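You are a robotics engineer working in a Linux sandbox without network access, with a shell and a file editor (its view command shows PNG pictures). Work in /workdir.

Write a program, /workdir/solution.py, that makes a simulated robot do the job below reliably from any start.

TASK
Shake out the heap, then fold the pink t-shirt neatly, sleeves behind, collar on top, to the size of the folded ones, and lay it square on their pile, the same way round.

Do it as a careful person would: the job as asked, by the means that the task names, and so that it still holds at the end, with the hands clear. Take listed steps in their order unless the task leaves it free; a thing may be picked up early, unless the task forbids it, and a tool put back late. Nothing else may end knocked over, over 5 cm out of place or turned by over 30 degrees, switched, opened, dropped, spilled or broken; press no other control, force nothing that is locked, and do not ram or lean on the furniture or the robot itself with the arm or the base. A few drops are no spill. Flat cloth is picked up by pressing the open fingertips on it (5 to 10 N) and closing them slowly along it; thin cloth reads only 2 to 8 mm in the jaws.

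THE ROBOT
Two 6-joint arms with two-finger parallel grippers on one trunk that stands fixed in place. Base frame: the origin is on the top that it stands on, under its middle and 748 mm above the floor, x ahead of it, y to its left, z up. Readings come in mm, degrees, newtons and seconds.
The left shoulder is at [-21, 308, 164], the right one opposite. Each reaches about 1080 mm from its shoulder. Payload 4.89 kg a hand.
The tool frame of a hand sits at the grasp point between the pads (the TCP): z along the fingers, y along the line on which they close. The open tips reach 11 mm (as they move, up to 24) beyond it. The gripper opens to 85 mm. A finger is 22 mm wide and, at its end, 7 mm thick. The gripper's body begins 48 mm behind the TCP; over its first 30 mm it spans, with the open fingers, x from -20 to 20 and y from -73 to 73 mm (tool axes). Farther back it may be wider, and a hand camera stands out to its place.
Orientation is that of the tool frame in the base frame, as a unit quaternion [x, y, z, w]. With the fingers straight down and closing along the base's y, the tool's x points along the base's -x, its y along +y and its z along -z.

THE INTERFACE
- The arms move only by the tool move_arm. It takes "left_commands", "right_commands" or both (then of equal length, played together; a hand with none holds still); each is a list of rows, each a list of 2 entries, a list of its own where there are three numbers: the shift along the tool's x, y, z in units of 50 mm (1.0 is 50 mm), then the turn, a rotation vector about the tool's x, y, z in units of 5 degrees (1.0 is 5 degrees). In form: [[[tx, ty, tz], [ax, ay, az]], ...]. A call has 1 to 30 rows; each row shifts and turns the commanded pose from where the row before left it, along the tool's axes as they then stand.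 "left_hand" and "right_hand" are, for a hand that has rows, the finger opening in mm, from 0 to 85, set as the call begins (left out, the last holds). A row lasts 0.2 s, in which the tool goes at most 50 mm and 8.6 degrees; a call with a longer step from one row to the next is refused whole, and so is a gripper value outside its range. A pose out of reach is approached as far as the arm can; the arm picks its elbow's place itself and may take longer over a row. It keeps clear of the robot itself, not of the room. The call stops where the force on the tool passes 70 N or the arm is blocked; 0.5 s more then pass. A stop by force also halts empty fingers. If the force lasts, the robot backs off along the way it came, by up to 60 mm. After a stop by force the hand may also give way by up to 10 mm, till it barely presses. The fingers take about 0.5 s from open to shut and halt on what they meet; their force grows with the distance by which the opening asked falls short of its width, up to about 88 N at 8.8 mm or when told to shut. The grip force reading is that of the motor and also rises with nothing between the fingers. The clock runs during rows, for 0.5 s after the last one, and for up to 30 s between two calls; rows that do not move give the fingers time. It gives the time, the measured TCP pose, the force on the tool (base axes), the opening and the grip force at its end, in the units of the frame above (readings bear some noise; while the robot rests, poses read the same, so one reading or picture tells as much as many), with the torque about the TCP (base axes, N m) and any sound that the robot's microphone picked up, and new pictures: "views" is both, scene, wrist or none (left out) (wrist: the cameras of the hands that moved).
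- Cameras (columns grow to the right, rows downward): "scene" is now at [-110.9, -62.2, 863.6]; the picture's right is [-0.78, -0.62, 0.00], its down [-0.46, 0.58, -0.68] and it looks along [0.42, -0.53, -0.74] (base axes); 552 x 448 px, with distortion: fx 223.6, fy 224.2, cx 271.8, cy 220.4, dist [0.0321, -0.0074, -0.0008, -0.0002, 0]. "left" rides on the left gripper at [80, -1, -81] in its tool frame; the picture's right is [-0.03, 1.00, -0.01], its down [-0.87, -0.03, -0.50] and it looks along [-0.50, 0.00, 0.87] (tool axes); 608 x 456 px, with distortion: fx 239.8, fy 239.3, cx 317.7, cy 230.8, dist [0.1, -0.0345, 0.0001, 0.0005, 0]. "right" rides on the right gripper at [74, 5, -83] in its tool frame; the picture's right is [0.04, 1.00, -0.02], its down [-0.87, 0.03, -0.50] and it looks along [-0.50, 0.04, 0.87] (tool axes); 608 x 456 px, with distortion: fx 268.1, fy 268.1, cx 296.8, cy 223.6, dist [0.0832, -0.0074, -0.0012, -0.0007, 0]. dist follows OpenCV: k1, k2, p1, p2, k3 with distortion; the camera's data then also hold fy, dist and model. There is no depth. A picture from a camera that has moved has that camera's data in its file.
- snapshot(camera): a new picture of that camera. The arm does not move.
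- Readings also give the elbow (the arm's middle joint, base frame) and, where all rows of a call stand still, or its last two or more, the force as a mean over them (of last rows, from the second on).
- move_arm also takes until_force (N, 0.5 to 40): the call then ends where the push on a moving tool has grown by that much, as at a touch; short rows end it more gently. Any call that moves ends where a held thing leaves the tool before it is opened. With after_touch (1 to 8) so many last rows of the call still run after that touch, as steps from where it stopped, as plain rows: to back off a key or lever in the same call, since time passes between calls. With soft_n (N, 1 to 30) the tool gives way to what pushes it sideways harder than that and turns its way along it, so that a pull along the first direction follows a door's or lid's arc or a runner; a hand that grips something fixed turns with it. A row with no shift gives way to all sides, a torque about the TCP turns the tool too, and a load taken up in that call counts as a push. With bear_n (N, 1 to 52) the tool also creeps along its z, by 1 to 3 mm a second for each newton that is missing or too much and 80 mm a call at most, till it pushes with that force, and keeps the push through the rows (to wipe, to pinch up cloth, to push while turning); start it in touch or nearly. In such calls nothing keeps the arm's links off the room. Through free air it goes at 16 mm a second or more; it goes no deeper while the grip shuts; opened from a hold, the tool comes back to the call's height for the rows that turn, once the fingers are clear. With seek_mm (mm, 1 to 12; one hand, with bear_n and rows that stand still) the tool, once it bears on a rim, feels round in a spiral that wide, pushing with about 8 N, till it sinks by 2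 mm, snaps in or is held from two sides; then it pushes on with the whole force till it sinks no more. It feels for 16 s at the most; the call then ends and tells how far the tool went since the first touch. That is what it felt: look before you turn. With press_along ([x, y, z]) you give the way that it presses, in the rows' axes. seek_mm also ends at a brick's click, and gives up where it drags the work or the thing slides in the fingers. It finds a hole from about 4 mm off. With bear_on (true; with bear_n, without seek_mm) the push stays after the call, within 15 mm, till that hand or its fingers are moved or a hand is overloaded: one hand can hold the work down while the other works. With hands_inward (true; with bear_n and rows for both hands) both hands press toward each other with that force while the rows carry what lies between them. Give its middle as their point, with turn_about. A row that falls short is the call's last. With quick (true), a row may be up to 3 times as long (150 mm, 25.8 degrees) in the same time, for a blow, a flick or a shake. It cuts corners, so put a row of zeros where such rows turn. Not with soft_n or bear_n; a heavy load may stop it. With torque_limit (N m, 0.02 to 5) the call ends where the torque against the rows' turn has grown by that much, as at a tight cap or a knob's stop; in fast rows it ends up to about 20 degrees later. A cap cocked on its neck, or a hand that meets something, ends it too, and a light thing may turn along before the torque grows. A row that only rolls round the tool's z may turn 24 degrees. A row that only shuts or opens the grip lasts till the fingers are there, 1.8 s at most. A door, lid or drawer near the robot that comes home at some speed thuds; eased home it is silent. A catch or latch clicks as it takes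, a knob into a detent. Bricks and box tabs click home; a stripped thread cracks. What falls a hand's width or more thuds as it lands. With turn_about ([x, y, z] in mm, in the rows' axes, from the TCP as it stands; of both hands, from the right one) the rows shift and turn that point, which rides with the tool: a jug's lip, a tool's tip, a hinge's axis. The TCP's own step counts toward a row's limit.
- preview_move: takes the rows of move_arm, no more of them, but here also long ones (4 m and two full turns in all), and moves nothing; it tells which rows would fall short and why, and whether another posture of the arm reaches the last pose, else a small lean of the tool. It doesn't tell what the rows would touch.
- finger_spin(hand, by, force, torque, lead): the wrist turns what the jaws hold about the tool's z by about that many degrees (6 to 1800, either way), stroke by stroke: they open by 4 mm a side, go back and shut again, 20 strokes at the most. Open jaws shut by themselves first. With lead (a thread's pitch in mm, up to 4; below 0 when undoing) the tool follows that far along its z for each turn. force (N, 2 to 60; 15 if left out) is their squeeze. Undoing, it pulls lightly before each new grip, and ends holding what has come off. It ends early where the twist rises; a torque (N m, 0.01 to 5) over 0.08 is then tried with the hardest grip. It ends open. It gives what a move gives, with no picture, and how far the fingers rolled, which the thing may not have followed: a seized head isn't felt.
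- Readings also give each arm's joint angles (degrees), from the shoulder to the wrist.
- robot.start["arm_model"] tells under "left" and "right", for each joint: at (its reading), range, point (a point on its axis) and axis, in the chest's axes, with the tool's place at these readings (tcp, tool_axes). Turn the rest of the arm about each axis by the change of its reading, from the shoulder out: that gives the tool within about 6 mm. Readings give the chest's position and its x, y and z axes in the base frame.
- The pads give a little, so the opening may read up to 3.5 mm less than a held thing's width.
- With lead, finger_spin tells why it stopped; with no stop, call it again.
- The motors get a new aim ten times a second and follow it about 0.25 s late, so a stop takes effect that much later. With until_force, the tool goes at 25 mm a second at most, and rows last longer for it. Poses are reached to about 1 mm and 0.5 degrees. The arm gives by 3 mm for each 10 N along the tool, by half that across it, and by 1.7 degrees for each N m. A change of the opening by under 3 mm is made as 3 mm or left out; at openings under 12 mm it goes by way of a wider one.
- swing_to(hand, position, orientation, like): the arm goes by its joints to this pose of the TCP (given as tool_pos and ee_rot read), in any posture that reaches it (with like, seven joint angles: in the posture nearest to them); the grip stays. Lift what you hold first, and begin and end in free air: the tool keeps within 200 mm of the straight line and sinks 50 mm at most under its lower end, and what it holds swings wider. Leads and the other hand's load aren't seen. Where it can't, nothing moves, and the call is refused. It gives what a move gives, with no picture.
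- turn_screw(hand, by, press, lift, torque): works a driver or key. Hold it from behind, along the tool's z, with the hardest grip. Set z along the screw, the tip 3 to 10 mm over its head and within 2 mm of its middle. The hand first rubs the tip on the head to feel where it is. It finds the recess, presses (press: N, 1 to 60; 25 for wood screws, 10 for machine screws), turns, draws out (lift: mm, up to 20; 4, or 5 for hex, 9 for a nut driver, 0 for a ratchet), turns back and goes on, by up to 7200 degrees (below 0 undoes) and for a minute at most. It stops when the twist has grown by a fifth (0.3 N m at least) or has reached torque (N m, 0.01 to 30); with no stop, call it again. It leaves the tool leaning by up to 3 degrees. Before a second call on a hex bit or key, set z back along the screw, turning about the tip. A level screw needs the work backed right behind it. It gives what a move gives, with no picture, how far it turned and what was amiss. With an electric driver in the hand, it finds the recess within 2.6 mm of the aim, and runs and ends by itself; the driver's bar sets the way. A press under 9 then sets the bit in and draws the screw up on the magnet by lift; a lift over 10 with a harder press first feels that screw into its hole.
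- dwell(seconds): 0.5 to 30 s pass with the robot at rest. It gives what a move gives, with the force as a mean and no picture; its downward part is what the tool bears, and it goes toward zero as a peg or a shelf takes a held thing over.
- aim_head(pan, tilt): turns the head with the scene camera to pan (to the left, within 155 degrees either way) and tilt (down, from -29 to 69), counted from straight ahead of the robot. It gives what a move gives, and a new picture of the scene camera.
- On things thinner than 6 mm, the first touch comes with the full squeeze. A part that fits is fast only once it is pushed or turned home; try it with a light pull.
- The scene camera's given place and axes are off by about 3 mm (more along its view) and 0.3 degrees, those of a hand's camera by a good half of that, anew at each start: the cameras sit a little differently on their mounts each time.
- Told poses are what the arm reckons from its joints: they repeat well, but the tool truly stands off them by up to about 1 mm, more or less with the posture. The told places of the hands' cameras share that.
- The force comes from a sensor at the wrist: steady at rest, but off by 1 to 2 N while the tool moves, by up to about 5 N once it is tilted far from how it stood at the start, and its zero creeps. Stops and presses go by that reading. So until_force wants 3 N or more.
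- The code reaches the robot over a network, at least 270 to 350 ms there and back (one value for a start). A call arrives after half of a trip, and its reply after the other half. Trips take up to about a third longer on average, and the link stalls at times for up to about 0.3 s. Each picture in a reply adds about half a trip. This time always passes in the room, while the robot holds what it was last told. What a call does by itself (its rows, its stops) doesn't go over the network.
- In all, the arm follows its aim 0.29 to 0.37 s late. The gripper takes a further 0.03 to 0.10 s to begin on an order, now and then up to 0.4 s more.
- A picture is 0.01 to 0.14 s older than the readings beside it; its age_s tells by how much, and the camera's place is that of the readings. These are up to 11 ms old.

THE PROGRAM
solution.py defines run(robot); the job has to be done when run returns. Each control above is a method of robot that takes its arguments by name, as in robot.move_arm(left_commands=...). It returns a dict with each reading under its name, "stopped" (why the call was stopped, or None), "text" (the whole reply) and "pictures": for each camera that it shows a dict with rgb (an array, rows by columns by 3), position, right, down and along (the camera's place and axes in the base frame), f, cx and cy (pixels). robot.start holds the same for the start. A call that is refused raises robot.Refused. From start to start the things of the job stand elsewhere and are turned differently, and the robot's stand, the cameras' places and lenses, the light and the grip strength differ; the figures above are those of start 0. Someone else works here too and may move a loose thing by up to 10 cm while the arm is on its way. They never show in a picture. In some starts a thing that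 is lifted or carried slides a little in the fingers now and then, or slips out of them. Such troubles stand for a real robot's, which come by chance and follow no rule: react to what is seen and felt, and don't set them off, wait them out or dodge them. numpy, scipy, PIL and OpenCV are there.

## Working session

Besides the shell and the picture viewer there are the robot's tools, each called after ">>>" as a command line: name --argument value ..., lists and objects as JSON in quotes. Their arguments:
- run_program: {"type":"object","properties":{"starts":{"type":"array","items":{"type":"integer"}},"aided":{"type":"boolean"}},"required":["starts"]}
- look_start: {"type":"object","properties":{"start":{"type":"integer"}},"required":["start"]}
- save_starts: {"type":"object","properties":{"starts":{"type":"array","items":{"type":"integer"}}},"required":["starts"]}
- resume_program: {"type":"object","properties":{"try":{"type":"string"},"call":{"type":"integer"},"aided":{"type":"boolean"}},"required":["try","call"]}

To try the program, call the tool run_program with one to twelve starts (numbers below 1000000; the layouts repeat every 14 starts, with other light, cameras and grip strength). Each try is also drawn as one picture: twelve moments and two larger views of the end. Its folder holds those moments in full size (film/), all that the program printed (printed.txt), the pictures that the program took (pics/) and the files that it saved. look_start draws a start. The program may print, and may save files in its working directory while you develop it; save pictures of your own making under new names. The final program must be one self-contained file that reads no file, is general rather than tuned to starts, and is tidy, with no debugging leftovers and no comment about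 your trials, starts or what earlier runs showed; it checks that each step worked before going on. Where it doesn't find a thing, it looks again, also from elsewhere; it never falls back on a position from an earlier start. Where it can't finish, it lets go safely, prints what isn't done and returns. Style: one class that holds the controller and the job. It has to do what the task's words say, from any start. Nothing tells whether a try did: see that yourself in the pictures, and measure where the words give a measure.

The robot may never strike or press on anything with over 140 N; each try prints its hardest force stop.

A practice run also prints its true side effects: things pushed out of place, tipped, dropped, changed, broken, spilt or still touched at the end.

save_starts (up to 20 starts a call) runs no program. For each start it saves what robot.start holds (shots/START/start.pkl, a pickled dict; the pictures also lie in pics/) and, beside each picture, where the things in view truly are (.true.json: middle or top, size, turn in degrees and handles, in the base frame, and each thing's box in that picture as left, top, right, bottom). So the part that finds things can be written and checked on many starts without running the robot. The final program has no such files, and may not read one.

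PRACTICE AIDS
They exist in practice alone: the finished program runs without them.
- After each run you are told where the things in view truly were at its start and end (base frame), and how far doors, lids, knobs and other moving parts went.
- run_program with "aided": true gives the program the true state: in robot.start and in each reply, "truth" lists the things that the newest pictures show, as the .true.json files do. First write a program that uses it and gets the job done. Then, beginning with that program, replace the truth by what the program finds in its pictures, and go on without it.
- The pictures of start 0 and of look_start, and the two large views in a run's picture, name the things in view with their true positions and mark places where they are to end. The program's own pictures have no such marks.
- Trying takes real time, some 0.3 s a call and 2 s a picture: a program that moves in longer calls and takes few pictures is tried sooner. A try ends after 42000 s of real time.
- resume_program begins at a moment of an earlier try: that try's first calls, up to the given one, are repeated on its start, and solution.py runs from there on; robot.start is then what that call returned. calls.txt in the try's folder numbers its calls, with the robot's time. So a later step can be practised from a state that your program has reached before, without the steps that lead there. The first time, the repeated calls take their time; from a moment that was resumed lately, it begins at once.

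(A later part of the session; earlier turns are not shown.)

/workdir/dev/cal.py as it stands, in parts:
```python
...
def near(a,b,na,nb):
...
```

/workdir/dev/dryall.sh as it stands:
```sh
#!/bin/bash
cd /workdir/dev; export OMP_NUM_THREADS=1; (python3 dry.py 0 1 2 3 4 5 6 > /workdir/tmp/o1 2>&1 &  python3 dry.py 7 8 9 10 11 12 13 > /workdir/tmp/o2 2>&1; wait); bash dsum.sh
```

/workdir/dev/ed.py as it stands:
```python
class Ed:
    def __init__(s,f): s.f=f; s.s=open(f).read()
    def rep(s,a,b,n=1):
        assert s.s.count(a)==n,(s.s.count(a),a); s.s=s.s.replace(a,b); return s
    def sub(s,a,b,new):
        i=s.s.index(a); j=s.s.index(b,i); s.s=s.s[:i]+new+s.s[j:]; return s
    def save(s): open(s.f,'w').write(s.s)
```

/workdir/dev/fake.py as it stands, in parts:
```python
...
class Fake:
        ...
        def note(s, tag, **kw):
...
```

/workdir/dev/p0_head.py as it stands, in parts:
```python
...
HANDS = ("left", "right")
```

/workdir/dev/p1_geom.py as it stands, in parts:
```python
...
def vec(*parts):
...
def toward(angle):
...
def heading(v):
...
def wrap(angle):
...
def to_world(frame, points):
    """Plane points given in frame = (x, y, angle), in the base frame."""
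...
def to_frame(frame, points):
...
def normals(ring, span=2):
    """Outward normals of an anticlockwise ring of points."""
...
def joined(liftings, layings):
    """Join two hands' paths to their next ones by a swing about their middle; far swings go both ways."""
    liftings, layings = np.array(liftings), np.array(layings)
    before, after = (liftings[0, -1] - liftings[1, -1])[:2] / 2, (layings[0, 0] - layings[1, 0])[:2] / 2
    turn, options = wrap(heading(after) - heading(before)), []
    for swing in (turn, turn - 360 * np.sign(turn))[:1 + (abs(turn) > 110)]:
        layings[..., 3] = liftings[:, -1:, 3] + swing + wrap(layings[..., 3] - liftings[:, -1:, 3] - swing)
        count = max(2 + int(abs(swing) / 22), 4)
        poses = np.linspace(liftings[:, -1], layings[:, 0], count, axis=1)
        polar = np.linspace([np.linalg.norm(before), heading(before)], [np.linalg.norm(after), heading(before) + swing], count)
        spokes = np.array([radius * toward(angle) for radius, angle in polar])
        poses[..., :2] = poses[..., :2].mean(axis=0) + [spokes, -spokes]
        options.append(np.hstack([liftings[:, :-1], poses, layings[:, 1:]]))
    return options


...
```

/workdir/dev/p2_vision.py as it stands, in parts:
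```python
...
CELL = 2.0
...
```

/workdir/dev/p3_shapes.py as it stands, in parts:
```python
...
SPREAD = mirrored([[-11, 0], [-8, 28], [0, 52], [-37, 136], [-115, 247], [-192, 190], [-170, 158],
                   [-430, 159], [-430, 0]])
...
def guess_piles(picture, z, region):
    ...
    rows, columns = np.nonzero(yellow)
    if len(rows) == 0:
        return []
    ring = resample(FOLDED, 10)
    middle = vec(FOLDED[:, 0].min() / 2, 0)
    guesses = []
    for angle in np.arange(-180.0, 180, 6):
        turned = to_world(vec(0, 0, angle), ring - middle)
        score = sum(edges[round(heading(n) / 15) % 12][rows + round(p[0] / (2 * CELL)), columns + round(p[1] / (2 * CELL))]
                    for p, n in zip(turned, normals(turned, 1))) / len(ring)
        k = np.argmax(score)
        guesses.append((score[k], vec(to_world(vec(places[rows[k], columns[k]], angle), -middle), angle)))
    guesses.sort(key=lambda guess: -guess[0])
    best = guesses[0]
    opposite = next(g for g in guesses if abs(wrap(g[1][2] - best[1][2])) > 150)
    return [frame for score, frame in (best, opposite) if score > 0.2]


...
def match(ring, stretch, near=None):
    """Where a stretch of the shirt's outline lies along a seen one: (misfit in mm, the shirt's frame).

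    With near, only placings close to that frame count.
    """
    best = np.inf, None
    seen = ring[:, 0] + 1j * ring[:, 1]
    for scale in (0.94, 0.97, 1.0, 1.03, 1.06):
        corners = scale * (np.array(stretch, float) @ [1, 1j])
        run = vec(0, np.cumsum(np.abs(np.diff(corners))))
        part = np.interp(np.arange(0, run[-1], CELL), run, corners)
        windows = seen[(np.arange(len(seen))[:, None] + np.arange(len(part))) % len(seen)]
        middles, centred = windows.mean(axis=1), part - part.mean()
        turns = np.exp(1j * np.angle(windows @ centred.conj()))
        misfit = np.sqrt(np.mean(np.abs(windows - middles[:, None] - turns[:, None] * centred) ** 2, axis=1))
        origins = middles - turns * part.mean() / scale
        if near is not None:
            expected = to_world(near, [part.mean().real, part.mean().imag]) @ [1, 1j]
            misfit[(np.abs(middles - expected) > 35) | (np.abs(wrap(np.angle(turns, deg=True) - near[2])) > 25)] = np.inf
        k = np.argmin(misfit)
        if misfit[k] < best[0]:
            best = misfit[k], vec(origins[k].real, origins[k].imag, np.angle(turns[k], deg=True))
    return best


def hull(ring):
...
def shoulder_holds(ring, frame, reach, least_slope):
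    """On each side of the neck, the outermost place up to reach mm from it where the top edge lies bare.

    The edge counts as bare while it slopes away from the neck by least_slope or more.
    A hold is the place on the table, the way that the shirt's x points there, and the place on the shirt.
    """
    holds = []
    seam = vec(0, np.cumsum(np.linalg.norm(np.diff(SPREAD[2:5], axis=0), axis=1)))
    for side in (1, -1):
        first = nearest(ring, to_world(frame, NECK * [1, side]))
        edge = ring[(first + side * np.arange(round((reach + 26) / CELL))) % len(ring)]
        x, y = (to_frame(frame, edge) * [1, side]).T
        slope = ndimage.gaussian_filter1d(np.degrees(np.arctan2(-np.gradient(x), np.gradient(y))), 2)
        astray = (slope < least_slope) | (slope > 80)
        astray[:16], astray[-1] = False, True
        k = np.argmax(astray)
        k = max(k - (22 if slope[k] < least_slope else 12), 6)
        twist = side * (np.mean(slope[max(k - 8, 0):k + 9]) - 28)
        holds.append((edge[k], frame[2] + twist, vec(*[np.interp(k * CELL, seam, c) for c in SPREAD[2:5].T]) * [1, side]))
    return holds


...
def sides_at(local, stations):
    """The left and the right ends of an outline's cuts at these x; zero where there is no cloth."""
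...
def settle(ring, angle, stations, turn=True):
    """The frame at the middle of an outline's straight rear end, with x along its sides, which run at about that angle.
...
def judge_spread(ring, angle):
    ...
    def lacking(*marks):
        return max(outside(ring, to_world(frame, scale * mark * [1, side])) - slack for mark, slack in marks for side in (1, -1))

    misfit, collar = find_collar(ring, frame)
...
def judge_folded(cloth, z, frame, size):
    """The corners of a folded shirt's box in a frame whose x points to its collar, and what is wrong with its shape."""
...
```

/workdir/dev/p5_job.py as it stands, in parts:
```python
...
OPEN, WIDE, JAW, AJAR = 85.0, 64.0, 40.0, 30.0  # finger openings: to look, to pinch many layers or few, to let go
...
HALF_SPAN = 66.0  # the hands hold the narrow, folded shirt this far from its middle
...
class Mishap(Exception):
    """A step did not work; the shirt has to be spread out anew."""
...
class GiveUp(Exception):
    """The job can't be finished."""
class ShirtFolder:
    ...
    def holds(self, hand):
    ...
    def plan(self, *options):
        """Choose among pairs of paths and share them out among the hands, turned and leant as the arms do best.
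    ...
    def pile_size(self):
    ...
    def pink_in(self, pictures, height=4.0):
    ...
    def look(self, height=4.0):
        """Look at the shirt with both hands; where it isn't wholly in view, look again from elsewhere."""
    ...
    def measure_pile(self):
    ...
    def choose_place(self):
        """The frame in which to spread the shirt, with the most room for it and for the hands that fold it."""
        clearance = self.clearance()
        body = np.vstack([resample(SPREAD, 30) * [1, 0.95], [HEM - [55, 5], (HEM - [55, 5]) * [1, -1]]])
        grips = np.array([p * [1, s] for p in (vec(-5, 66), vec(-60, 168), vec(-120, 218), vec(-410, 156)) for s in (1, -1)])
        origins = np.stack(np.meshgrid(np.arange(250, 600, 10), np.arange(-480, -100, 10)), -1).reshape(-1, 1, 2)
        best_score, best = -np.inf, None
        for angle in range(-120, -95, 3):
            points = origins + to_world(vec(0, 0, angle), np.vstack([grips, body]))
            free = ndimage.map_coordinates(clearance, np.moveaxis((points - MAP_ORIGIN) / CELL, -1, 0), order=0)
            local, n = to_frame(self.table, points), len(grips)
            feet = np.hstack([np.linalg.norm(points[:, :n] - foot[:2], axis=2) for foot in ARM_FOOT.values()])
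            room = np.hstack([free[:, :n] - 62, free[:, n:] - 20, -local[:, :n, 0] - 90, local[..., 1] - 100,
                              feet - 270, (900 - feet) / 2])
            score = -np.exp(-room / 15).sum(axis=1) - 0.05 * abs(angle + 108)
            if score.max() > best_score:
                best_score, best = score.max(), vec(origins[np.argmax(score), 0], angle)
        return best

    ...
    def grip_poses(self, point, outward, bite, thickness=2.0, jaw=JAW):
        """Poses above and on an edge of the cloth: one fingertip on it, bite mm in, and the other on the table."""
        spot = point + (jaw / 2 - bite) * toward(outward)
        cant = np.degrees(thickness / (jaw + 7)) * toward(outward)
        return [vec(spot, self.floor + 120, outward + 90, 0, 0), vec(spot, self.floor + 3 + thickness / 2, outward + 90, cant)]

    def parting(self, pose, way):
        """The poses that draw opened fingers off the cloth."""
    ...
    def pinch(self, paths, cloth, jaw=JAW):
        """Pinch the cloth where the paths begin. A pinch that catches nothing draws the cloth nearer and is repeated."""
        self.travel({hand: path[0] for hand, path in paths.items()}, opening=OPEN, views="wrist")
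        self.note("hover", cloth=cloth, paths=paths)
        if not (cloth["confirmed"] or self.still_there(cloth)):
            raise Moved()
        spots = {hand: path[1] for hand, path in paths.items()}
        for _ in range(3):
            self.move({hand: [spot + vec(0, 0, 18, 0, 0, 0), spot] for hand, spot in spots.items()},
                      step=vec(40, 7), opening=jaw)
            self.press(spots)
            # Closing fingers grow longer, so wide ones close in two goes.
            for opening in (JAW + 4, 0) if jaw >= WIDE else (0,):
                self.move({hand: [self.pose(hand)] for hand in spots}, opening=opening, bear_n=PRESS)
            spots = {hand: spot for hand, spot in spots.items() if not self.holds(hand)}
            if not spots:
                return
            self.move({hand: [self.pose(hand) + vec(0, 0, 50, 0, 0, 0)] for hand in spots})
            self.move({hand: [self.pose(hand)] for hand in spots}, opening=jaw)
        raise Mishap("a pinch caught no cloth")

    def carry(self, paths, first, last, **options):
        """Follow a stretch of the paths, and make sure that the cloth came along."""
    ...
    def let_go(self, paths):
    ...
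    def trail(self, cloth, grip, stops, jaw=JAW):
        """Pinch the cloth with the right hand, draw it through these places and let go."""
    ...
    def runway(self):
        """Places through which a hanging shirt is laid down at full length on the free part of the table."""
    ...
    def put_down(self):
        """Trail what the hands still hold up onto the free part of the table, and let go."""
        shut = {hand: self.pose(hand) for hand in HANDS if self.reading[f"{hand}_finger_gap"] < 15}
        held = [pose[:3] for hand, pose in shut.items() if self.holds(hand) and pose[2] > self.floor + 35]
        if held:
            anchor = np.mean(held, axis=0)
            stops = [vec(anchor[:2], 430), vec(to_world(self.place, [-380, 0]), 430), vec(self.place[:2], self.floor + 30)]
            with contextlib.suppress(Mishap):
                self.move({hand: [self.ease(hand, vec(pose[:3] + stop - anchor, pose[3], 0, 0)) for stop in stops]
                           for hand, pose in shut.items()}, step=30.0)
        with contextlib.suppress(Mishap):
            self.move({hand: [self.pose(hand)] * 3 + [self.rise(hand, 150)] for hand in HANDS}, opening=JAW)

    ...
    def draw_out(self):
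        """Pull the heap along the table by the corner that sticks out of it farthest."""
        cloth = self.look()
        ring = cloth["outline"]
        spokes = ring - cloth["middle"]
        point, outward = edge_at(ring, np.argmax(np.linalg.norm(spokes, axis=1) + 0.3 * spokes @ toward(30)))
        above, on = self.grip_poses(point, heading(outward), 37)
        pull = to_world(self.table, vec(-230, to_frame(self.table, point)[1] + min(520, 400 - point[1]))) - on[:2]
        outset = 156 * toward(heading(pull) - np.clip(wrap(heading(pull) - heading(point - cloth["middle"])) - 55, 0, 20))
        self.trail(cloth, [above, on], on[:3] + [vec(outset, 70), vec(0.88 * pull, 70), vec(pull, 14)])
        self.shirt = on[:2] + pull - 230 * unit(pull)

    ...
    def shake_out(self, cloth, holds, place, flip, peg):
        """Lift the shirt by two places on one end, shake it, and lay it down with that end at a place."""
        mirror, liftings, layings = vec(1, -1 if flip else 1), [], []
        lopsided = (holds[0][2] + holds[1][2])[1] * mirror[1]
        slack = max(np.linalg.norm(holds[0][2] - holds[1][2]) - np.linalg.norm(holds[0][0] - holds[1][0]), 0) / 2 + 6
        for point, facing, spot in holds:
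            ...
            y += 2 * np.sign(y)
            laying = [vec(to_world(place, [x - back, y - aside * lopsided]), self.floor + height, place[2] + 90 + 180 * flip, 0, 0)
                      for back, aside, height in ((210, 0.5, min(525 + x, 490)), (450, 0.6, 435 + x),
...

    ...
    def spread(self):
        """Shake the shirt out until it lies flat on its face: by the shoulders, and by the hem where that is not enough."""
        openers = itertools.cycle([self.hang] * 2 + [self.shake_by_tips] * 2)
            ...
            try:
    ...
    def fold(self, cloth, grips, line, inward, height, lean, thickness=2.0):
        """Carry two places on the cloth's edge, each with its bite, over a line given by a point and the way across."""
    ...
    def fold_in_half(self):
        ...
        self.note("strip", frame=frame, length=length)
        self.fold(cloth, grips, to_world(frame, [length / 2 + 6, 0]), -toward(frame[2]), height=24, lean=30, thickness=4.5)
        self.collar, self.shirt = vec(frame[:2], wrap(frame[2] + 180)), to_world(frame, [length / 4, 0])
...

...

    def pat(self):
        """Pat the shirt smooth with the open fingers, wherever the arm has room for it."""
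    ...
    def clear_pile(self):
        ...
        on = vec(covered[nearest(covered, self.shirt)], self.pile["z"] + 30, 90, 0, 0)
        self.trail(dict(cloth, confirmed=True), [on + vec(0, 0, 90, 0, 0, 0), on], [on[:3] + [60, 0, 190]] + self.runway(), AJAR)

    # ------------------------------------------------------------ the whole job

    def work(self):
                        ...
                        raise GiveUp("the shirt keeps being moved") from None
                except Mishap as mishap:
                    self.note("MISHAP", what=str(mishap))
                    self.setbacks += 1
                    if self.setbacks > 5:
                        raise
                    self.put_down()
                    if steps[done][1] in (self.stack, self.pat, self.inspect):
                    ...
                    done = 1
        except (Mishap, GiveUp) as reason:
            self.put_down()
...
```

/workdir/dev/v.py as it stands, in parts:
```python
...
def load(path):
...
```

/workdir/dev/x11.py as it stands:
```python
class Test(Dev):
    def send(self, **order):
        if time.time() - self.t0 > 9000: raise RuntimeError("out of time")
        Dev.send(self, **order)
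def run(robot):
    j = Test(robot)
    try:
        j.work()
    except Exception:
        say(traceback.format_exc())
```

```bash
cd /workdir/dev; mkdir -p old/pre026; cp p[0-9]_*.py old/pre026/; ./mk.sh x11.py; END=1 ./dryall.sh > ../tmp/before.txt 2>&1; python3 - <<'E'
from ed import Ed
e=Ed('p1_geom.py')
e.sub('        polar = np.linspace','        poses[..., :2] =','''        radii = np.linspace(np.linalg.norm(before), np.linalg.norm(after), count)
        spokes = radii[:, None] * [toward(heading(before) + angle) for angle in np.linspace(0, swing, count)]
''').save()
e=Ed('p3_shapes.py')
e.sub('        score = sum(edges[','        k = np.argmax(score)','''        cells = np.round(turned / (2 * CELL)).astype(int)
        score = sum(edges[round(heading(normal) / 15) % 12][rows + i, columns + j]
                    for (i, j), normal in zip(cells, normals(turned, 1))) / len(ring)
''')
e.sub('            misfit[(np.abs(middles','        k = np.argmin(misfit)','''            twist = wrap(np.angle(turns, deg=True) - near[2])
            misfit[(np.abs(middles - expected) > 35) | (np.abs(twist) > 25)] = np.inf
''')
e.sub('        holds.append((edge[k]','    return holds','''        spot = vec(*[np.interp(k * CELL, seam, coordinate) for coordinate in SPREAD[2:5].T])
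        holds.append((edge[k], frame[2] + twist, spot * [1, side]))
''')
e.rep(' - slack for mark, slack in marks for side in (1, -1))',' - slack\n                   for mark, slack in marks for side in (1, -1))')
e.save()
e=Ed('p5_job.py')
e.sub('        grips = np.array([p * [1, s]','        origins =','''        grips = np.array([[x, side * y] for x, y in ((-5, 66), (-60, 168), (-120, 218), (-410, 156))
                          for side in (1, -1)])
''')
e.rep('''outward + 90, 0, 0), vec(spot, self.floor + 3''','''outward + 90, 0, 0),
                vec(spot, self.floor + 3''')
e.rep('Pinch the cloth where the paths begin. A pinch that catches nothing draws the cloth nearer and is repeated.','Pinch the cloth where the paths begin; a pinch that catches nothing is repeated.')
e.rep('430), vec(self.place[:2], self.floor + 30)]','430),\n                     vec(self.place[:2], self.floor + 30)]')
e.sub('        outset = 156','        self.trail(cloth, [above, on]','''        veer = np.clip(wrap(heading(pull) - heading(point - cloth["middle"])) - 55, 0, 20)
        outset = 156 * toward(heading(pull) - veer)
''')
e.sub('            laying = [vec(to_world(place','            sagging','''            laying = [vec(to_world(place, [x - back, y - aside * lopsided]), self.floor + height, yaw, 0, 0)
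                      for back, aside, height in ((210, 0.5, min(525 + x, 490)), (450, 0.6, 435 + x),
                                                  (360, 0.9, 358 + x), (130, 1, 53), (0, 0, 14))]
''')
e.rep('mirror, liftings, layings = vec(1, -1 if flip else 1), [], []','mirror, yaw, liftings, layings = vec(1, -1 if flip else 1), place[2] + 90 + 180 * flip, [], []')
e.rep('Shake the shirt out until it lies flat on its face: by the shoulders, and by the hem where that is not enough.','Shake the shirt out until it lies flat on its face: by the shoulders, and if need be by the hem.')
e.sub('        self.fold(cloth, grips, to_world(frame, [length / 2 + 6','    def pat(self)','''        # The line lies a little toward the collar, so that the shoulders end flush with the hem.
        line = to_world(frame, [length / 2 + 6, 0])
        self.fold(cloth, grips, line, -toward(frame[2]), height=24, lean=30, thickness=4.5)
        self.collar, self.shirt = vec(frame[:2], wrap(frame[2] + 180)), to_world(frame, [length / 4, 0])
        self.check_packet()

    def check_packet(self):
        """Make sure that the shirt lies neatly folded on the table; gives it and the frame at its closed end."""
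        cloth = self.look(12)
        packet = settle(hull(cloth["outline"]), self.collar[2], np.arange(30, 170, 10))
        _, fault = judge_folded(cloth, self.floor + 24, packet, self.pile_size() + [0, 8])
        if fault:
            raise Mishap(f"the folded shirt was {fault}")
        return cloth, packet

    def stack(self):
        """Lift the folded shirt by the corners of its open end and drape it on the pile, closed end first."""
        self.measure_pile()
        (cloth, packet), pile = self.check_packet(), self.pile["frame"]
        local, liftings, layings = to_frame(packet, hull(cloth["outline"])), [], []
        start, bite = 1 - (self.pile_size()[0] + local[:, 0].max()) / 2, WIDE - 6
        self.note("packet", frame=packet, length=local[:, 0].max(), sides=sides_at(local, np.arange(20, 200, 40)))
        for y in (HALF_SPAN, -HALF_SPAN):
            length = local[np.abs(local[:, 1] - y) < 10, 0].max()
            hang = length - 0.75 * bite
            above, on = self.grip_poses(to_world(packet, [length, y]), packet[2], bite, thickness=16, jaw=WIDE)
            liftings.append([above, on] + [vec(to_world(packet, [share * hang + 15, y]), on[2] + rise, on[3], 0, 0)
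                                           for share, rise in ((0.7, 0.6 * hang), (0.3, hang + 100))])
            # The drape ends high enough for the opening fingers to stay clear of the shirt below.
            drape = [vec(to_world(pile, [start + hang * s * (1.3 - 0.3 * s), y - 5]),
                         self.pile["z"] + 16 + 9 * s + hang * (1 - s) * (1 + 0.3 * s),
                         on[3] + pile[2] - packet[2], 25 * s * toward(pile[2])) for s in np.linspace(0, 1, 8)]
            layings.append([drape[0] + vec(0, 0, 55, 0, 0, 0), *drape, *self.parting(drape[-1], toward(pile[2]))])
        paths = self.plan(*joined(liftings, layings))
        self.pinch(paths, cloth, WIDE)
        if self.setbacks < 3 and min(self.reading[f"{hand}_finger_gap"] for hand in HANDS) < 4.5:
            raise Mishap("a pinch did not catch all the layers")
        self.carry(paths, 2, 4, step=30.0)
        self.carry(paths, 4, -10, step=25.0)
        self.carry(paths, -10, -6, step=20.0)
        self.carry(paths, -6, -2, step=20.0)
        self.let_go(paths)

''')
e.sub('        self.trail(dict(cloth, confirmed=True)','\n    # ------------------------------------------------------------ the whole job','''        stops = [on[:3] + [60, 0, 190]] + self.runway()
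        self.trail(dict(cloth, confirmed=True), [on + vec(0, 0, 90, 0, 0, 0), on], stops, AJAR)
''')
e.rep('''                except Mishap as mishap:
''','''                except (Mishap, ValueError) as mishap:  # ValueError: the outline lacks a part that the step needs
''')
e.rep('''                    if self.setbacks > 5:
                        raise
''','''                    if self.setbacks > 5:
                        raise GiveUp(mishap) from None
''')
e.rep('''        except (Mishap, GiveUp) as reason:''','''        except (Mishap, GiveUp, ValueError) as reason:''')
e.save()
E
./mk.sh x11.py; END=1 ./dryall.sh > ../tmp/after.txt 2>&1; diff ../tmp/before.txt ../tmp/after.txt && echo same; head -3 ../tmp/after.txt; cat p[0-9]_*.py | grep -v 'self.note' | awk 'length>120{print length": "$0}'
```

```text
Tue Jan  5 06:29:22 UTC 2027
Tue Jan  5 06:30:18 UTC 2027
same

start 0 [ 330. -220. -108.]; fold 92/7; stack 191/7; trail 10/0; ;
start 1 [ 340. -220. -105.]; fold 91/7; stack 448/78; W carry stack 7 28 ; trail 10/0; ;
```

```bash
cd /workdir/dev; cat > t14.py <<'E'
from v import *
import re
n=0
for r in sorted(sum([glob.glob(f'/workdir/runs/{a}') for a in sys.argv[1:]],[])):
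    for k in re.findall(r'NOTE (\d+) packet',open(r+'/log.txt').read()):
      for kk in (int(k)-4,int(k)):
        f=f'{r}/n{kk:03d}_look.pkl'
        if not os.path.exists(f): continue
        d=pickle.load(open(f,'rb')); j=ShirtFolder.__new__(ShirtFolder); j.__dict__.update(d['state']); j.seen=j.pink_in(d['pics'],12); n+=1
        try: j.check_packet()
        except Mishap as m: print(r[14:],kk,m)
print(n)
E
python3 t14.py '018*' '019*' '021*' '025*'; cat > fin.sh <<'E'
#!/bin/bash
cd /workdir/dev; cat p[0-9]_*.py | grep -v 'self\.note(' > ../solution.py; python3 -m py_compile ../solution.py && wc -l ../solution.py; python3 -m pyflakes ../solution.py 2>/dev/null; tail -4 ../solution.py
E
chmod +x fin.sh; tail -3 p5_job.py | cut -c1-60; printf '\n\ndef run(robot):\n    ShirtFolder(robot).work()\n' > p9_run.py; ./fin.sh; cat > dryf.py <<'E'
import ast,sys
src=open('/workdir/solution.py').read(); t=ast.parse(src)
import re
names=[n.name for n in ast.walk(t) if isinstance(n,(ast.FunctionDef,ast.ClassDef))]+[x.id for n in t.body if isinstance(n,ast.Assign) for g in n.targets for x in ast.walk(g) if isinstance(x,ast.Name)]
print('unused:',[n for n in names if len(re.findall(r'\b'+n+r'\b',src))<2])
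E
python3 dryf.py
```

```text
018_start55 74 the folded shirt was not showing its collar in the middle
018_start55 78 the folded shirt was not showing its collar in the middle
102
        except (Mishap, GiveUp, ValueError) as reason:
            self.put_down()
            print(f"Not done ({reason}). The pink t-shirt is
1259 ../solution.py


def run(robot):
    ShirtFolder(robot).work()
unused: ['__init__']
```

>>> run_program --starts '[140,141,142,143,145,146,147,148,149,150,151,153]'

```text
start 140: the program ran to its end; ended at 314 s after 86 calls; force stops 0; side effects: none; picture: runs/026_start140/film.png
truly, at the start (base frame, mm): pink t-shirt middle [313.0, -429.0, 23.0], its own corners (two of the hem, then the upper outer ends) [[319.0, -508.0, -7.0], [309.0, -435.0, -7.0], [410.0, -377.0, -7.0], [237.0, -485.0, -7.0]], the middle of its top edge [334.0, -344.0, -3.0], 20% lying open
truly, at the end (base frame, mm): pink t-shirt middle [89.0, 186.0, 46.0], its own corners (two of the hem, then the upper outer ends) [[197.0, 205.0, 46.0], [184.0, 156.0, 50.0], [81.0, 178.0, 49.0], [67.0, 195.0, 38.0]], the middle of its top edge [189.0, 164.0, 44.0], 25% lying open; folded yellow t-shirt middle [102.0, 186.0, 21.0]; folded purple t-shirt middle [107.0, 179.0, 1.0]

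start 141: the program ran to its end; ended at 319 s after 91 calls; force stops 0; side effects: none; picture: runs/026_start141/film.png
truly, at the start (base frame, mm): pink t-shirt middle [371.0, -324.0, 28.0], its own corners (two of the hem, then the upper outer ends) [[369.0, -403.0, -2.0], [366.0, -330.0, -2.0], [473.0, -282.0, -3.0], [289.0, -372.0, -3.0]], the middle of its top edge [400.0, -242.0, 1.0], 21% lying open
truly, at the end (base frame, mm): pink t-shirt middle [92.0, 222.0, 50.0], its own corners (two of the hem, then the upper outer ends) [[178.0, 251.0, 38.0], [196.0, 213.0, 54.0], [90.0, 213.0, 56.0], [66.0, 235.0, 43.0]], the middle of its top edge [184.0, 221.0, 54.0], 24% lying open; folded yellow t-shirt middle [96.0, 221.0, 25.0]; folded purple t-shirt middle [102.0, 216.0, 6.0]

start 142: the program ran to its end; ended at 347 s after 99 calls; force stops 0; side effects: none; picture: runs/026_start142/film.png
truly, at the start (base frame, mm): pink t-shirt middle [406.0, -269.0, 28.0], its own corners (two of the hem, then the upper outer ends) [[429.0, -345.0, -2.0], [404.0, -276.0, -2.0], [491.0, -198.0, -3.0], [344.0, -340.0, -3.0]], the middle of its top edge [409.0, -182.0, 1.0], 21% lying open
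truly, at the end (base frame, mm): pink t-shirt middle [131.0, 199.0, 49.0], its own corners (two of the hem, then the upper outer ends) [[186.0, 284.0, 57.0], [215.0, 236.0, 48.0], [108.0, 266.0, 47.0], [101.0, 202.0, 43.0]], the middle of its top edge [214.0, 262.0, 45.0], 25% lying open; folded yellow t-shirt middle [135.0, 198.0, 25.0]; folded purple t-shirt middle [143.0, 198.0, 6.0]

start 143: the program ran to its end; ended at 413 s after 115 calls; force stops 0; side effects: none; picture: runs/026_start143/film.png
truly, at the start (base frame, mm): pink t-shirt middle [396.0, -392.0, 25.0], its own corners (two of the hem, then the upper outer ends) [[393.0, -472.0, -5.0], [391.0, -399.0, -5.0], [498.0, -352.0, -6.0], [314.0, -440.0, -6.0]], the middle of its top edge [426.0, -311.0, -2.0], 20% lying open; folded yellow t-shirt middle [183.0, 161.0, 23.0]; folded purple t-shirt middle [186.0, 153.0, 3.0]
truly, at the end (base frame, mm): pink t-shirt middle [180.0, 164.0, 47.0], its own corners (two of the hem, then the upper outer ends) [[285.0, 152.0, 43.0], [238.0, 83.0, 43.0], [190.0, 171.0, 51.0], [173.0, 181.0, 38.0]], the middle of its top edge [265.0, 118.0, 41.0], 25% lying open; folded yellow t-shirt middle [183.0, 161.0, 22.0]; folded purple t-shirt middle [186.0, 153.0, 3.0]

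start 145: the program ran to its end; ended at 341 s after 98 calls; force stops 0; side effects: none; picture: runs/026_start145/film.png
truly, at the start (base frame, mm): pink t-shirt middle [375.0, -337.0, 30.0], its own corners (two of the hem, then the upper outer ends) [[378.0, -416.0, -1.0], [372.0, -344.0, -1.0], [475.0, -290.0, -1.0], [297.0, -390.0, -1.0]], the middle of its top edge [400.0, -254.0, 3.0], 21% lying open
truly, at the end (base frame, mm): pink t-shirt middle [124.0, 184.0, 50.0], its own corners (two of the hem, then the upper outer ends) [[171.0, 269.0, 52.0], [209.0, 238.0, 47.0], [107.0, 212.0, 51.0], [119.0, 184.0, 43.0]], the middle of its top edge [203.0, 244.0, 43.0], 26% lying open; folded yellow t-shirt middle [126.0, 185.0, 27.0]; folded purple t-shirt middle [135.0, 185.0, 8.0]

start 146: the program ran to its end; ended at 383 s after 107 calls; force stops 0; side effects: none; picture: runs/026_start146/film.png
truly, at the start (base frame, mm): pink t-shirt middle [345.0, -441.0, 24.0], its own corners (two of the hem, then the upper outer ends) [[362.0, -518.0, -6.0], [343.0, -448.0, -6.0], [436.0, -377.0, -7.0], [278.0, -506.0, -7.0]], the middle of its top edge [355.0, -355.0, -3.0], 21% lying open; folded yellow t-shirt middle [197.0, 39.0, 22.0]; folded purple t-shirt middle [203.0, 33.0, 2.0]
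truly, at the end (base frame, mm): pink t-shirt middle [188.0, 31.0, 45.0], its own corners (two of the hem, then the upper outer ends) [[283.0, 73.0, 43.0], [269.0, -18.0, 44.0], [183.0, -7.0, 41.0], [173.0, 49.0, 37.0]], the middle of its top edge [291.0, 23.0, 34.0], 26% lying open; folded yellow t-shirt middle [197.0, 39.0, 21.0]; folded purple t-shirt middle [203.0, 33.0, 2.0]

start 147: the program ran to its end; ended at 358 s after 96 calls; force stops 0; side effects: none; picture: runs/026_start147/film.png
truly, at the start (base frame, mm): pink t-shirt middle [423.0, -299.0, 26.0], its own corners (two of the hem, then the upper outer ends) [[422.0, -379.0, -5.0], [419.0, -306.0, -5.0], [524.0, -256.0, -5.0], [343.0, -349.0, -5.0]], the middle of its top edge [450.0, -217.0, -1.0], 21% lying open
truly, at the end (base frame, mm): pink t-shirt middle [91.0, 213.0, 47.0], its own corners (two of the hem, then the upper outer ends) [[184.0, 251.0, 55.0], [169.0, 204.0, 49.0], [98.0, 187.0, 41.0], [76.0, 249.0, 48.0]], the middle of its top edge [188.0, 228.0, 42.0], 25% lying open; folded yellow t-shirt middle [101.0, 212.0, 23.0]; folded purple t-shirt middle [107.0, 207.0, 3.0]

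start 148: the program ran to its end; ended at 311 s after 88 calls; force stops 0; side effects: none; picture: runs/026_start148/film.png
truly, at the start (base frame, mm): pink t-shirt middle [303.0, -522.0, 27.0], its own corners (two of the hem, then the upper outer ends) [[319.0, -599.0, -4.0], [301.0, -529.0, -4.0], [394.0, -459.0, -4.0], [235.0, -587.0, -4.0]], the middle of its top edge [314.0, -435.0, 0.0], 20% lying open; folded yellow t-shirt middle [171.0, 92.0, 25.0]; folded purple t-shirt middle [177.0, 98.0, 5.0]
truly, at the end (base frame, mm): pink t-shirt middle [165.0, 76.0, 47.0], its own corners (two of the hem, then the upper outer ends) [[139.0, 176.0, 48.0], [197.0, 159.0, 47.0], [110.0, 110.0, 48.0], [162.0, 65.0, 39.0]], the middle of its top edge [174.0, 187.0, 37.0], 27% lying open; folded yellow t-shirt middle [171.0, 92.0, 24.0]; folded purple t-shirt middle [177.0, 98.0, 4.0]

start 149: the program ran to its end; ended at 318 s after 87 calls; force stops 0; side effects: none; picture: runs/026_start149/film.png
truly, at the start (base frame, mm): pink t-shirt middle [326.0, -348.0, 22.0], its own corners (two of the hem, then the upper outer ends) [[357.0, -421.0, -8.0], [325.0, -355.0, -8.0], [402.0, -268.0, -9.0], [272.0, -426.0, -9.0]], the middle of its top edge [318.0, -261.0, -5.0], 21% lying open
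truly, at the end (base frame, mm): pink t-shirt middle [107.0, 209.0, 44.0], its own corners (two of the hem, then the upper outer ends) [[205.0, 242.0, 40.0], [208.0, 202.0, 37.0], [107.0, 205.0, 35.0], [78.0, 225.0, 35.0]], the middle of its top edge [202.0, 217.0, 36.0], 25% lying open; folded yellow t-shirt middle [113.0, 210.0, 19.0]; folded purple t-shirt middle [120.0, 205.0, 0.0]

start 150: the program ran to its end; ended at 331 s after 93 calls; force stops 0; side effects: none; picture: runs/026_start150/film.png
truly, at the start (base frame, mm): pink t-shirt middle [310.0, -321.0, 30.0], its own corners (two of the hem, then the upper outer ends) [[309.0, -400.0, 0.0], [306.0, -328.0, 0.0], [413.0, -279.0, 0.0], [230.0, -370.0, 0.0]], the middle of its top edge [339.0, -239.0, 4.0], 20% lying open
truly, at the end (base frame, mm): pink t-shirt middle [101.0, 170.0, 51.0], its own corners (two of the hem, then the upper outer ends) [[187.0, 199.0, 46.0], [194.0, 146.0, 56.0], [108.0, 192.0, 55.0], [84.0, 198.0, 47.0]], the middle of its top edge [198.0, 177.0, 40.0], 25% lying open; folded yellow t-shirt middle [102.0, 169.0, 28.0]; folded purple t-shirt middle [109.0, 164.0, 8.0]
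truly, parts that move: dressing up chest lid turns from 0 (shut) to 88 (open) degrees: 15.6 at the start, 15.6 to 15.6 on the way, 15.6 at the end

start 151: the program ran to its end; ended at 433 s after 120 calls; force stops 0; side effects: none; picture: runs/026_start151/film.png
truly, at the start (base frame, mm): pink t-shirt middle [305.0, -324.0, 28.0], its own corners (two of the hem, then the upper outer ends) [[330.0, -399.0, -2.0], [303.0, -331.0, -2.0], [387.0, -250.0, -2.0], [245.0, -397.0, -2.0]], the middle of its top edge [305.0, -237.0, 2.0], 21% lying open
truly, at the end (base frame, mm): pink t-shirt middle [2.0, 184.0, 49.0], its own corners (two of the hem, then the upper outer ends) [[89.0, 216.0, 45.0], [83.0, 179.0, 44.0], [27.0, 221.0, 48.0], [6.0, 192.0, 46.0]], the middle of its top edge [109.0, 192.0, 42.0], 25% lying open; folded yellow t-shirt middle [10.0, 183.0, 26.0]; folded purple t-shirt middle [17.0, 178.0, 6.0]

start 153: the program ran to its end; ended at 313 s after 87 calls; force stops 0; side effects: none; picture: runs/026_start153/film.png
truly, at the start (base frame, mm): pink t-shirt middle [283.0, -414.0, 28.0], its own corners (two of the hem, then the upper outer ends) [[312.0, -488.0, -2.0], [282.0, -421.0, -2.0], [361.0, -336.0, -2.0], [227.0, -490.0, -2.0]], the middle of its top edge [278.0, -327.0, 2.0], 21% lying open; folded yellow t-shirt middle [192.0, 204.0, 26.0]; folded purple t-shirt middle [200.0, 203.0, 6.0]
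truly, at the end (base frame, mm): pink t-shirt middle [185.0, 196.0, 51.0], its own corners (two of the hem, then the upper outer ends) [[253.0, 274.0, 54.0], [281.0, 236.0, 59.0], [172.0, 224.0, 56.0], [169.0, 200.0, 50.0]], the middle of its top edge [270.0, 248.0, 53.0], 24% lying open; folded yellow t-shirt middle [192.0, 204.0, 26.0]; folded purple t-shirt middle [200.0, 203.0, 6.0]
```

```bash
cd /workdir; ls; ls -d runs/026* 2>/dev/null; ls -d */026* | head -20; cat dev/v.py; cat dev/fz.py
```

```text
__pycache__
dev
pics
runs
shots
solution.py
start0
tmp
runs/026_start140
runs/026_start141
runs/026_start142
runs/026_start143
runs/026_start145
runs/026_start146
runs/026_start147
runs/026_start148
runs/026_start149
runs/026_start150
runs/026_start151
runs/026_start153
runs/026_start140
runs/026_start141
runs/026_start142
runs/026_start143
runs/026_start145
runs/026_start146
runs/026_start147
runs/026_start148
runs/026_start149
runs/026_start150
runs/026_start151
runs/026_start153
"""offline helpers on top of the solution's parts"""
import json, glob, time, pickle, sys, os
from PIL import Image
for _f in sorted(glob.glob('/workdir/dev/p[0-9]_*.py')):
    exec(compile(open(_f).read(), _f, 'exec'))
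np.set_printoptions(precision=1, suppress=True, linewidth=170)
def load(path):
    path = path.replace('.png', '')
    if not path.startswith('/'): path = '/workdir/runs/' + path
    rd = lambda f: {k: (np.array(v) if isinstance(v, list) else v) for k, v in json.load(open(f)).items()}
    d = rd(path + '.json'); d['rgb'] = np.array(Image.open(path + '.png').convert('RGB'))
    h = path.split('_')[-1]
    d0 = rd(os.path.dirname(path) + f'/000_{h}.json')
    C = lambda q: np.array([q['right'], q['down'], q['along']]).T
    d['axes'] = C(d) @ C(d0).T @ np.diag([-1., 1, -1])
    d['tcp'] = d['position'] - d['axes'] @ vec(77, 0, -82)
    d['tool'] = d['tcp'], d['axes']
    return d
_project = project
def project(p, q):
    if 'tool' not in p: p['tool'] = p['tcp'], p['axes']
    return _project(p, q)
def rgbmap(p, z):
    u, v, s = project(p, np.dstack([MAP, np.full(MAP.shape[:2], z)]))
    im = cv2.remap(p['rgb'], u, v, cv2.INTER_CUBIC); im[~s] //= 2
    return im
class Canvas:
    def __init__(s, p, z, x=(-150, 800), y=(-750, 750), mm=2.0, grid=100):
        s.x, s.y, s.mm = x, y, mm
        X, Y = np.meshgrid(np.arange(*x, mm), np.arange(*y, mm), indexing='ij')
        s.im = None
        for q in (p if isinstance(p, list) else [p]):
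            u, v, sh = project(q, np.stack([X, Y, np.full_like(X, z)], -1))
            im = cv2.remap(q['rgb'], u, v, cv2.INTER_CUBIC)
            d = np.hypot(X - q['position'][0], Y - q['position'][1]) + 1e4 * ~sh
            im[~sh] //= 2
            if s.im is None: s.im, best = im, d
            else: s.im[d < best] = im[d < best]; best = np.minimum(d, best)
        for a in range(-1000, 1000, grid):
            cv2.putText(s.im, str(a), (0, s.px((a, 0))[1] + 3), 0, .33, (255, 255, 255)); cv2.putText(s.im, '|' + str(a), (s.px((0, a))[0], 10), 0, .33, (255, 255, 255))
    def px(s, p): return int(round((p[1] - s.y[0]) / s.mm)), int(round((p[0] - s.x[0]) / s.mm))
    def line(s, pts, col=(0, 255, 0), closed=True):
        cv2.polylines(s.im, [np.array([s.px(p) for p in pts])], closed, col, 1, cv2.LINE_AA); return s
    def dot(s, p, col=(0, 255, 255), t='', r=3):
        cv2.circle(s.im, s.px(p), r, col, -1)
        if t: cv2.putText(s.im, t, s.px(p), 0, .4, (255, 255, 255))
        return s
    def text(s, t, row=0):
        for c, w in (((0, 0, 0), 3), ((255, 255, 255), 1)): cv2.putText(s.im, t, (30, 26 + 14 * row), 0, .42, c, w)
        return s
def mont(ims, cols=3, out='/workdir/tmp/a.png'):
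    ims = [i.im if isinstance(i, Canvas) else i for i in ims]
    h = max(i.shape[0] for i in ims); w = max(i.shape[1] for i in ims); cols = min(cols, len(ims))
    W = np.zeros((h * ((len(ims) + cols - 1) // cols), w * cols, 3), np.uint8)
    for k, i in enumerate(ims):
        if i.ndim == 2: i = np.dstack([i] * 3)
        W[k // cols * h:k // cols * h + i.shape[0], k % cols * w:k % cols * w + i.shape[1]] = i
    Image.fromarray(W).save(out)
def note(run, name):
    return pickle.load(open(sorted(glob.glob(f'/workdir/runs/{run}/n*{name}*.pkl'))[0], 'rb'))
def truths(run):
    import re
    out = {}; n = 0
    for l in open(f'/workdir/runs/{run}/log.txt'):
        m = re.match(r'\[(\d+) t=', l)
        if m: n = int(m.group(1))
        m = re.match(r'\s+T c (\[.*?\]) own (\[.*\]) neck (\[.*?\]) open', l)
        if m: out[n] = [np.array(eval(g)) for g in m.groups()]
    return out

def _wood(fn):
    def g(pics, z, *a):
        for p in pics:
            if 'wood' not in p: p['wood'] = wood_colour(p, -4)
        return fn(pics, z, *a)
    return g
find_pink, find_table = _wood(find_pink), _wood(find_table)
"""finals in the pile's frame, zoomed"""
from v import *
ims=[]; mm=float(os.environ.get('MM',0.65))
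for r in sorted(sum([glob.glob(f'/workdir/runs/{a}') for a in sys.argv[1:]],[])):
    fs=sorted(glob.glob(r+'/n*view.pkl')); d=pickle.load(open(fs[-1],'rb')); p=d['state']['pile']; q=d['pics'][int(os.environ.get('K',0))]
    X,Y=np.meshgrid(np.arange(30,-250,-mm),np.arange(128,-128,-mm),indexing='ij'); W=to_world(p['frame'],np.dstack([X,Y]))
    u,v,_=project(q,np.dstack([W,np.full(X.shape,p['z']+28)])); im=cv2.remap(q['rgb'],u,v,cv2.INTER_CUBIC)
    L,w=p['size']*FOLDED_SIZE+[5,10]; px=lambda x,y:(int((128-y)/mm),int((30-x)/mm))
    cv2.rectangle(im,px(0,w/2),px(-L,-w/2),(0,255,0)); cv2.line(im,px(30,0),px(10,0),(0,255,0)); cv2.putText(im,r[14:],(4,14),0,.45,(255,255,255)); ims.append(im)
mont(ims,int(os.environ.get('COLS',4)))
```

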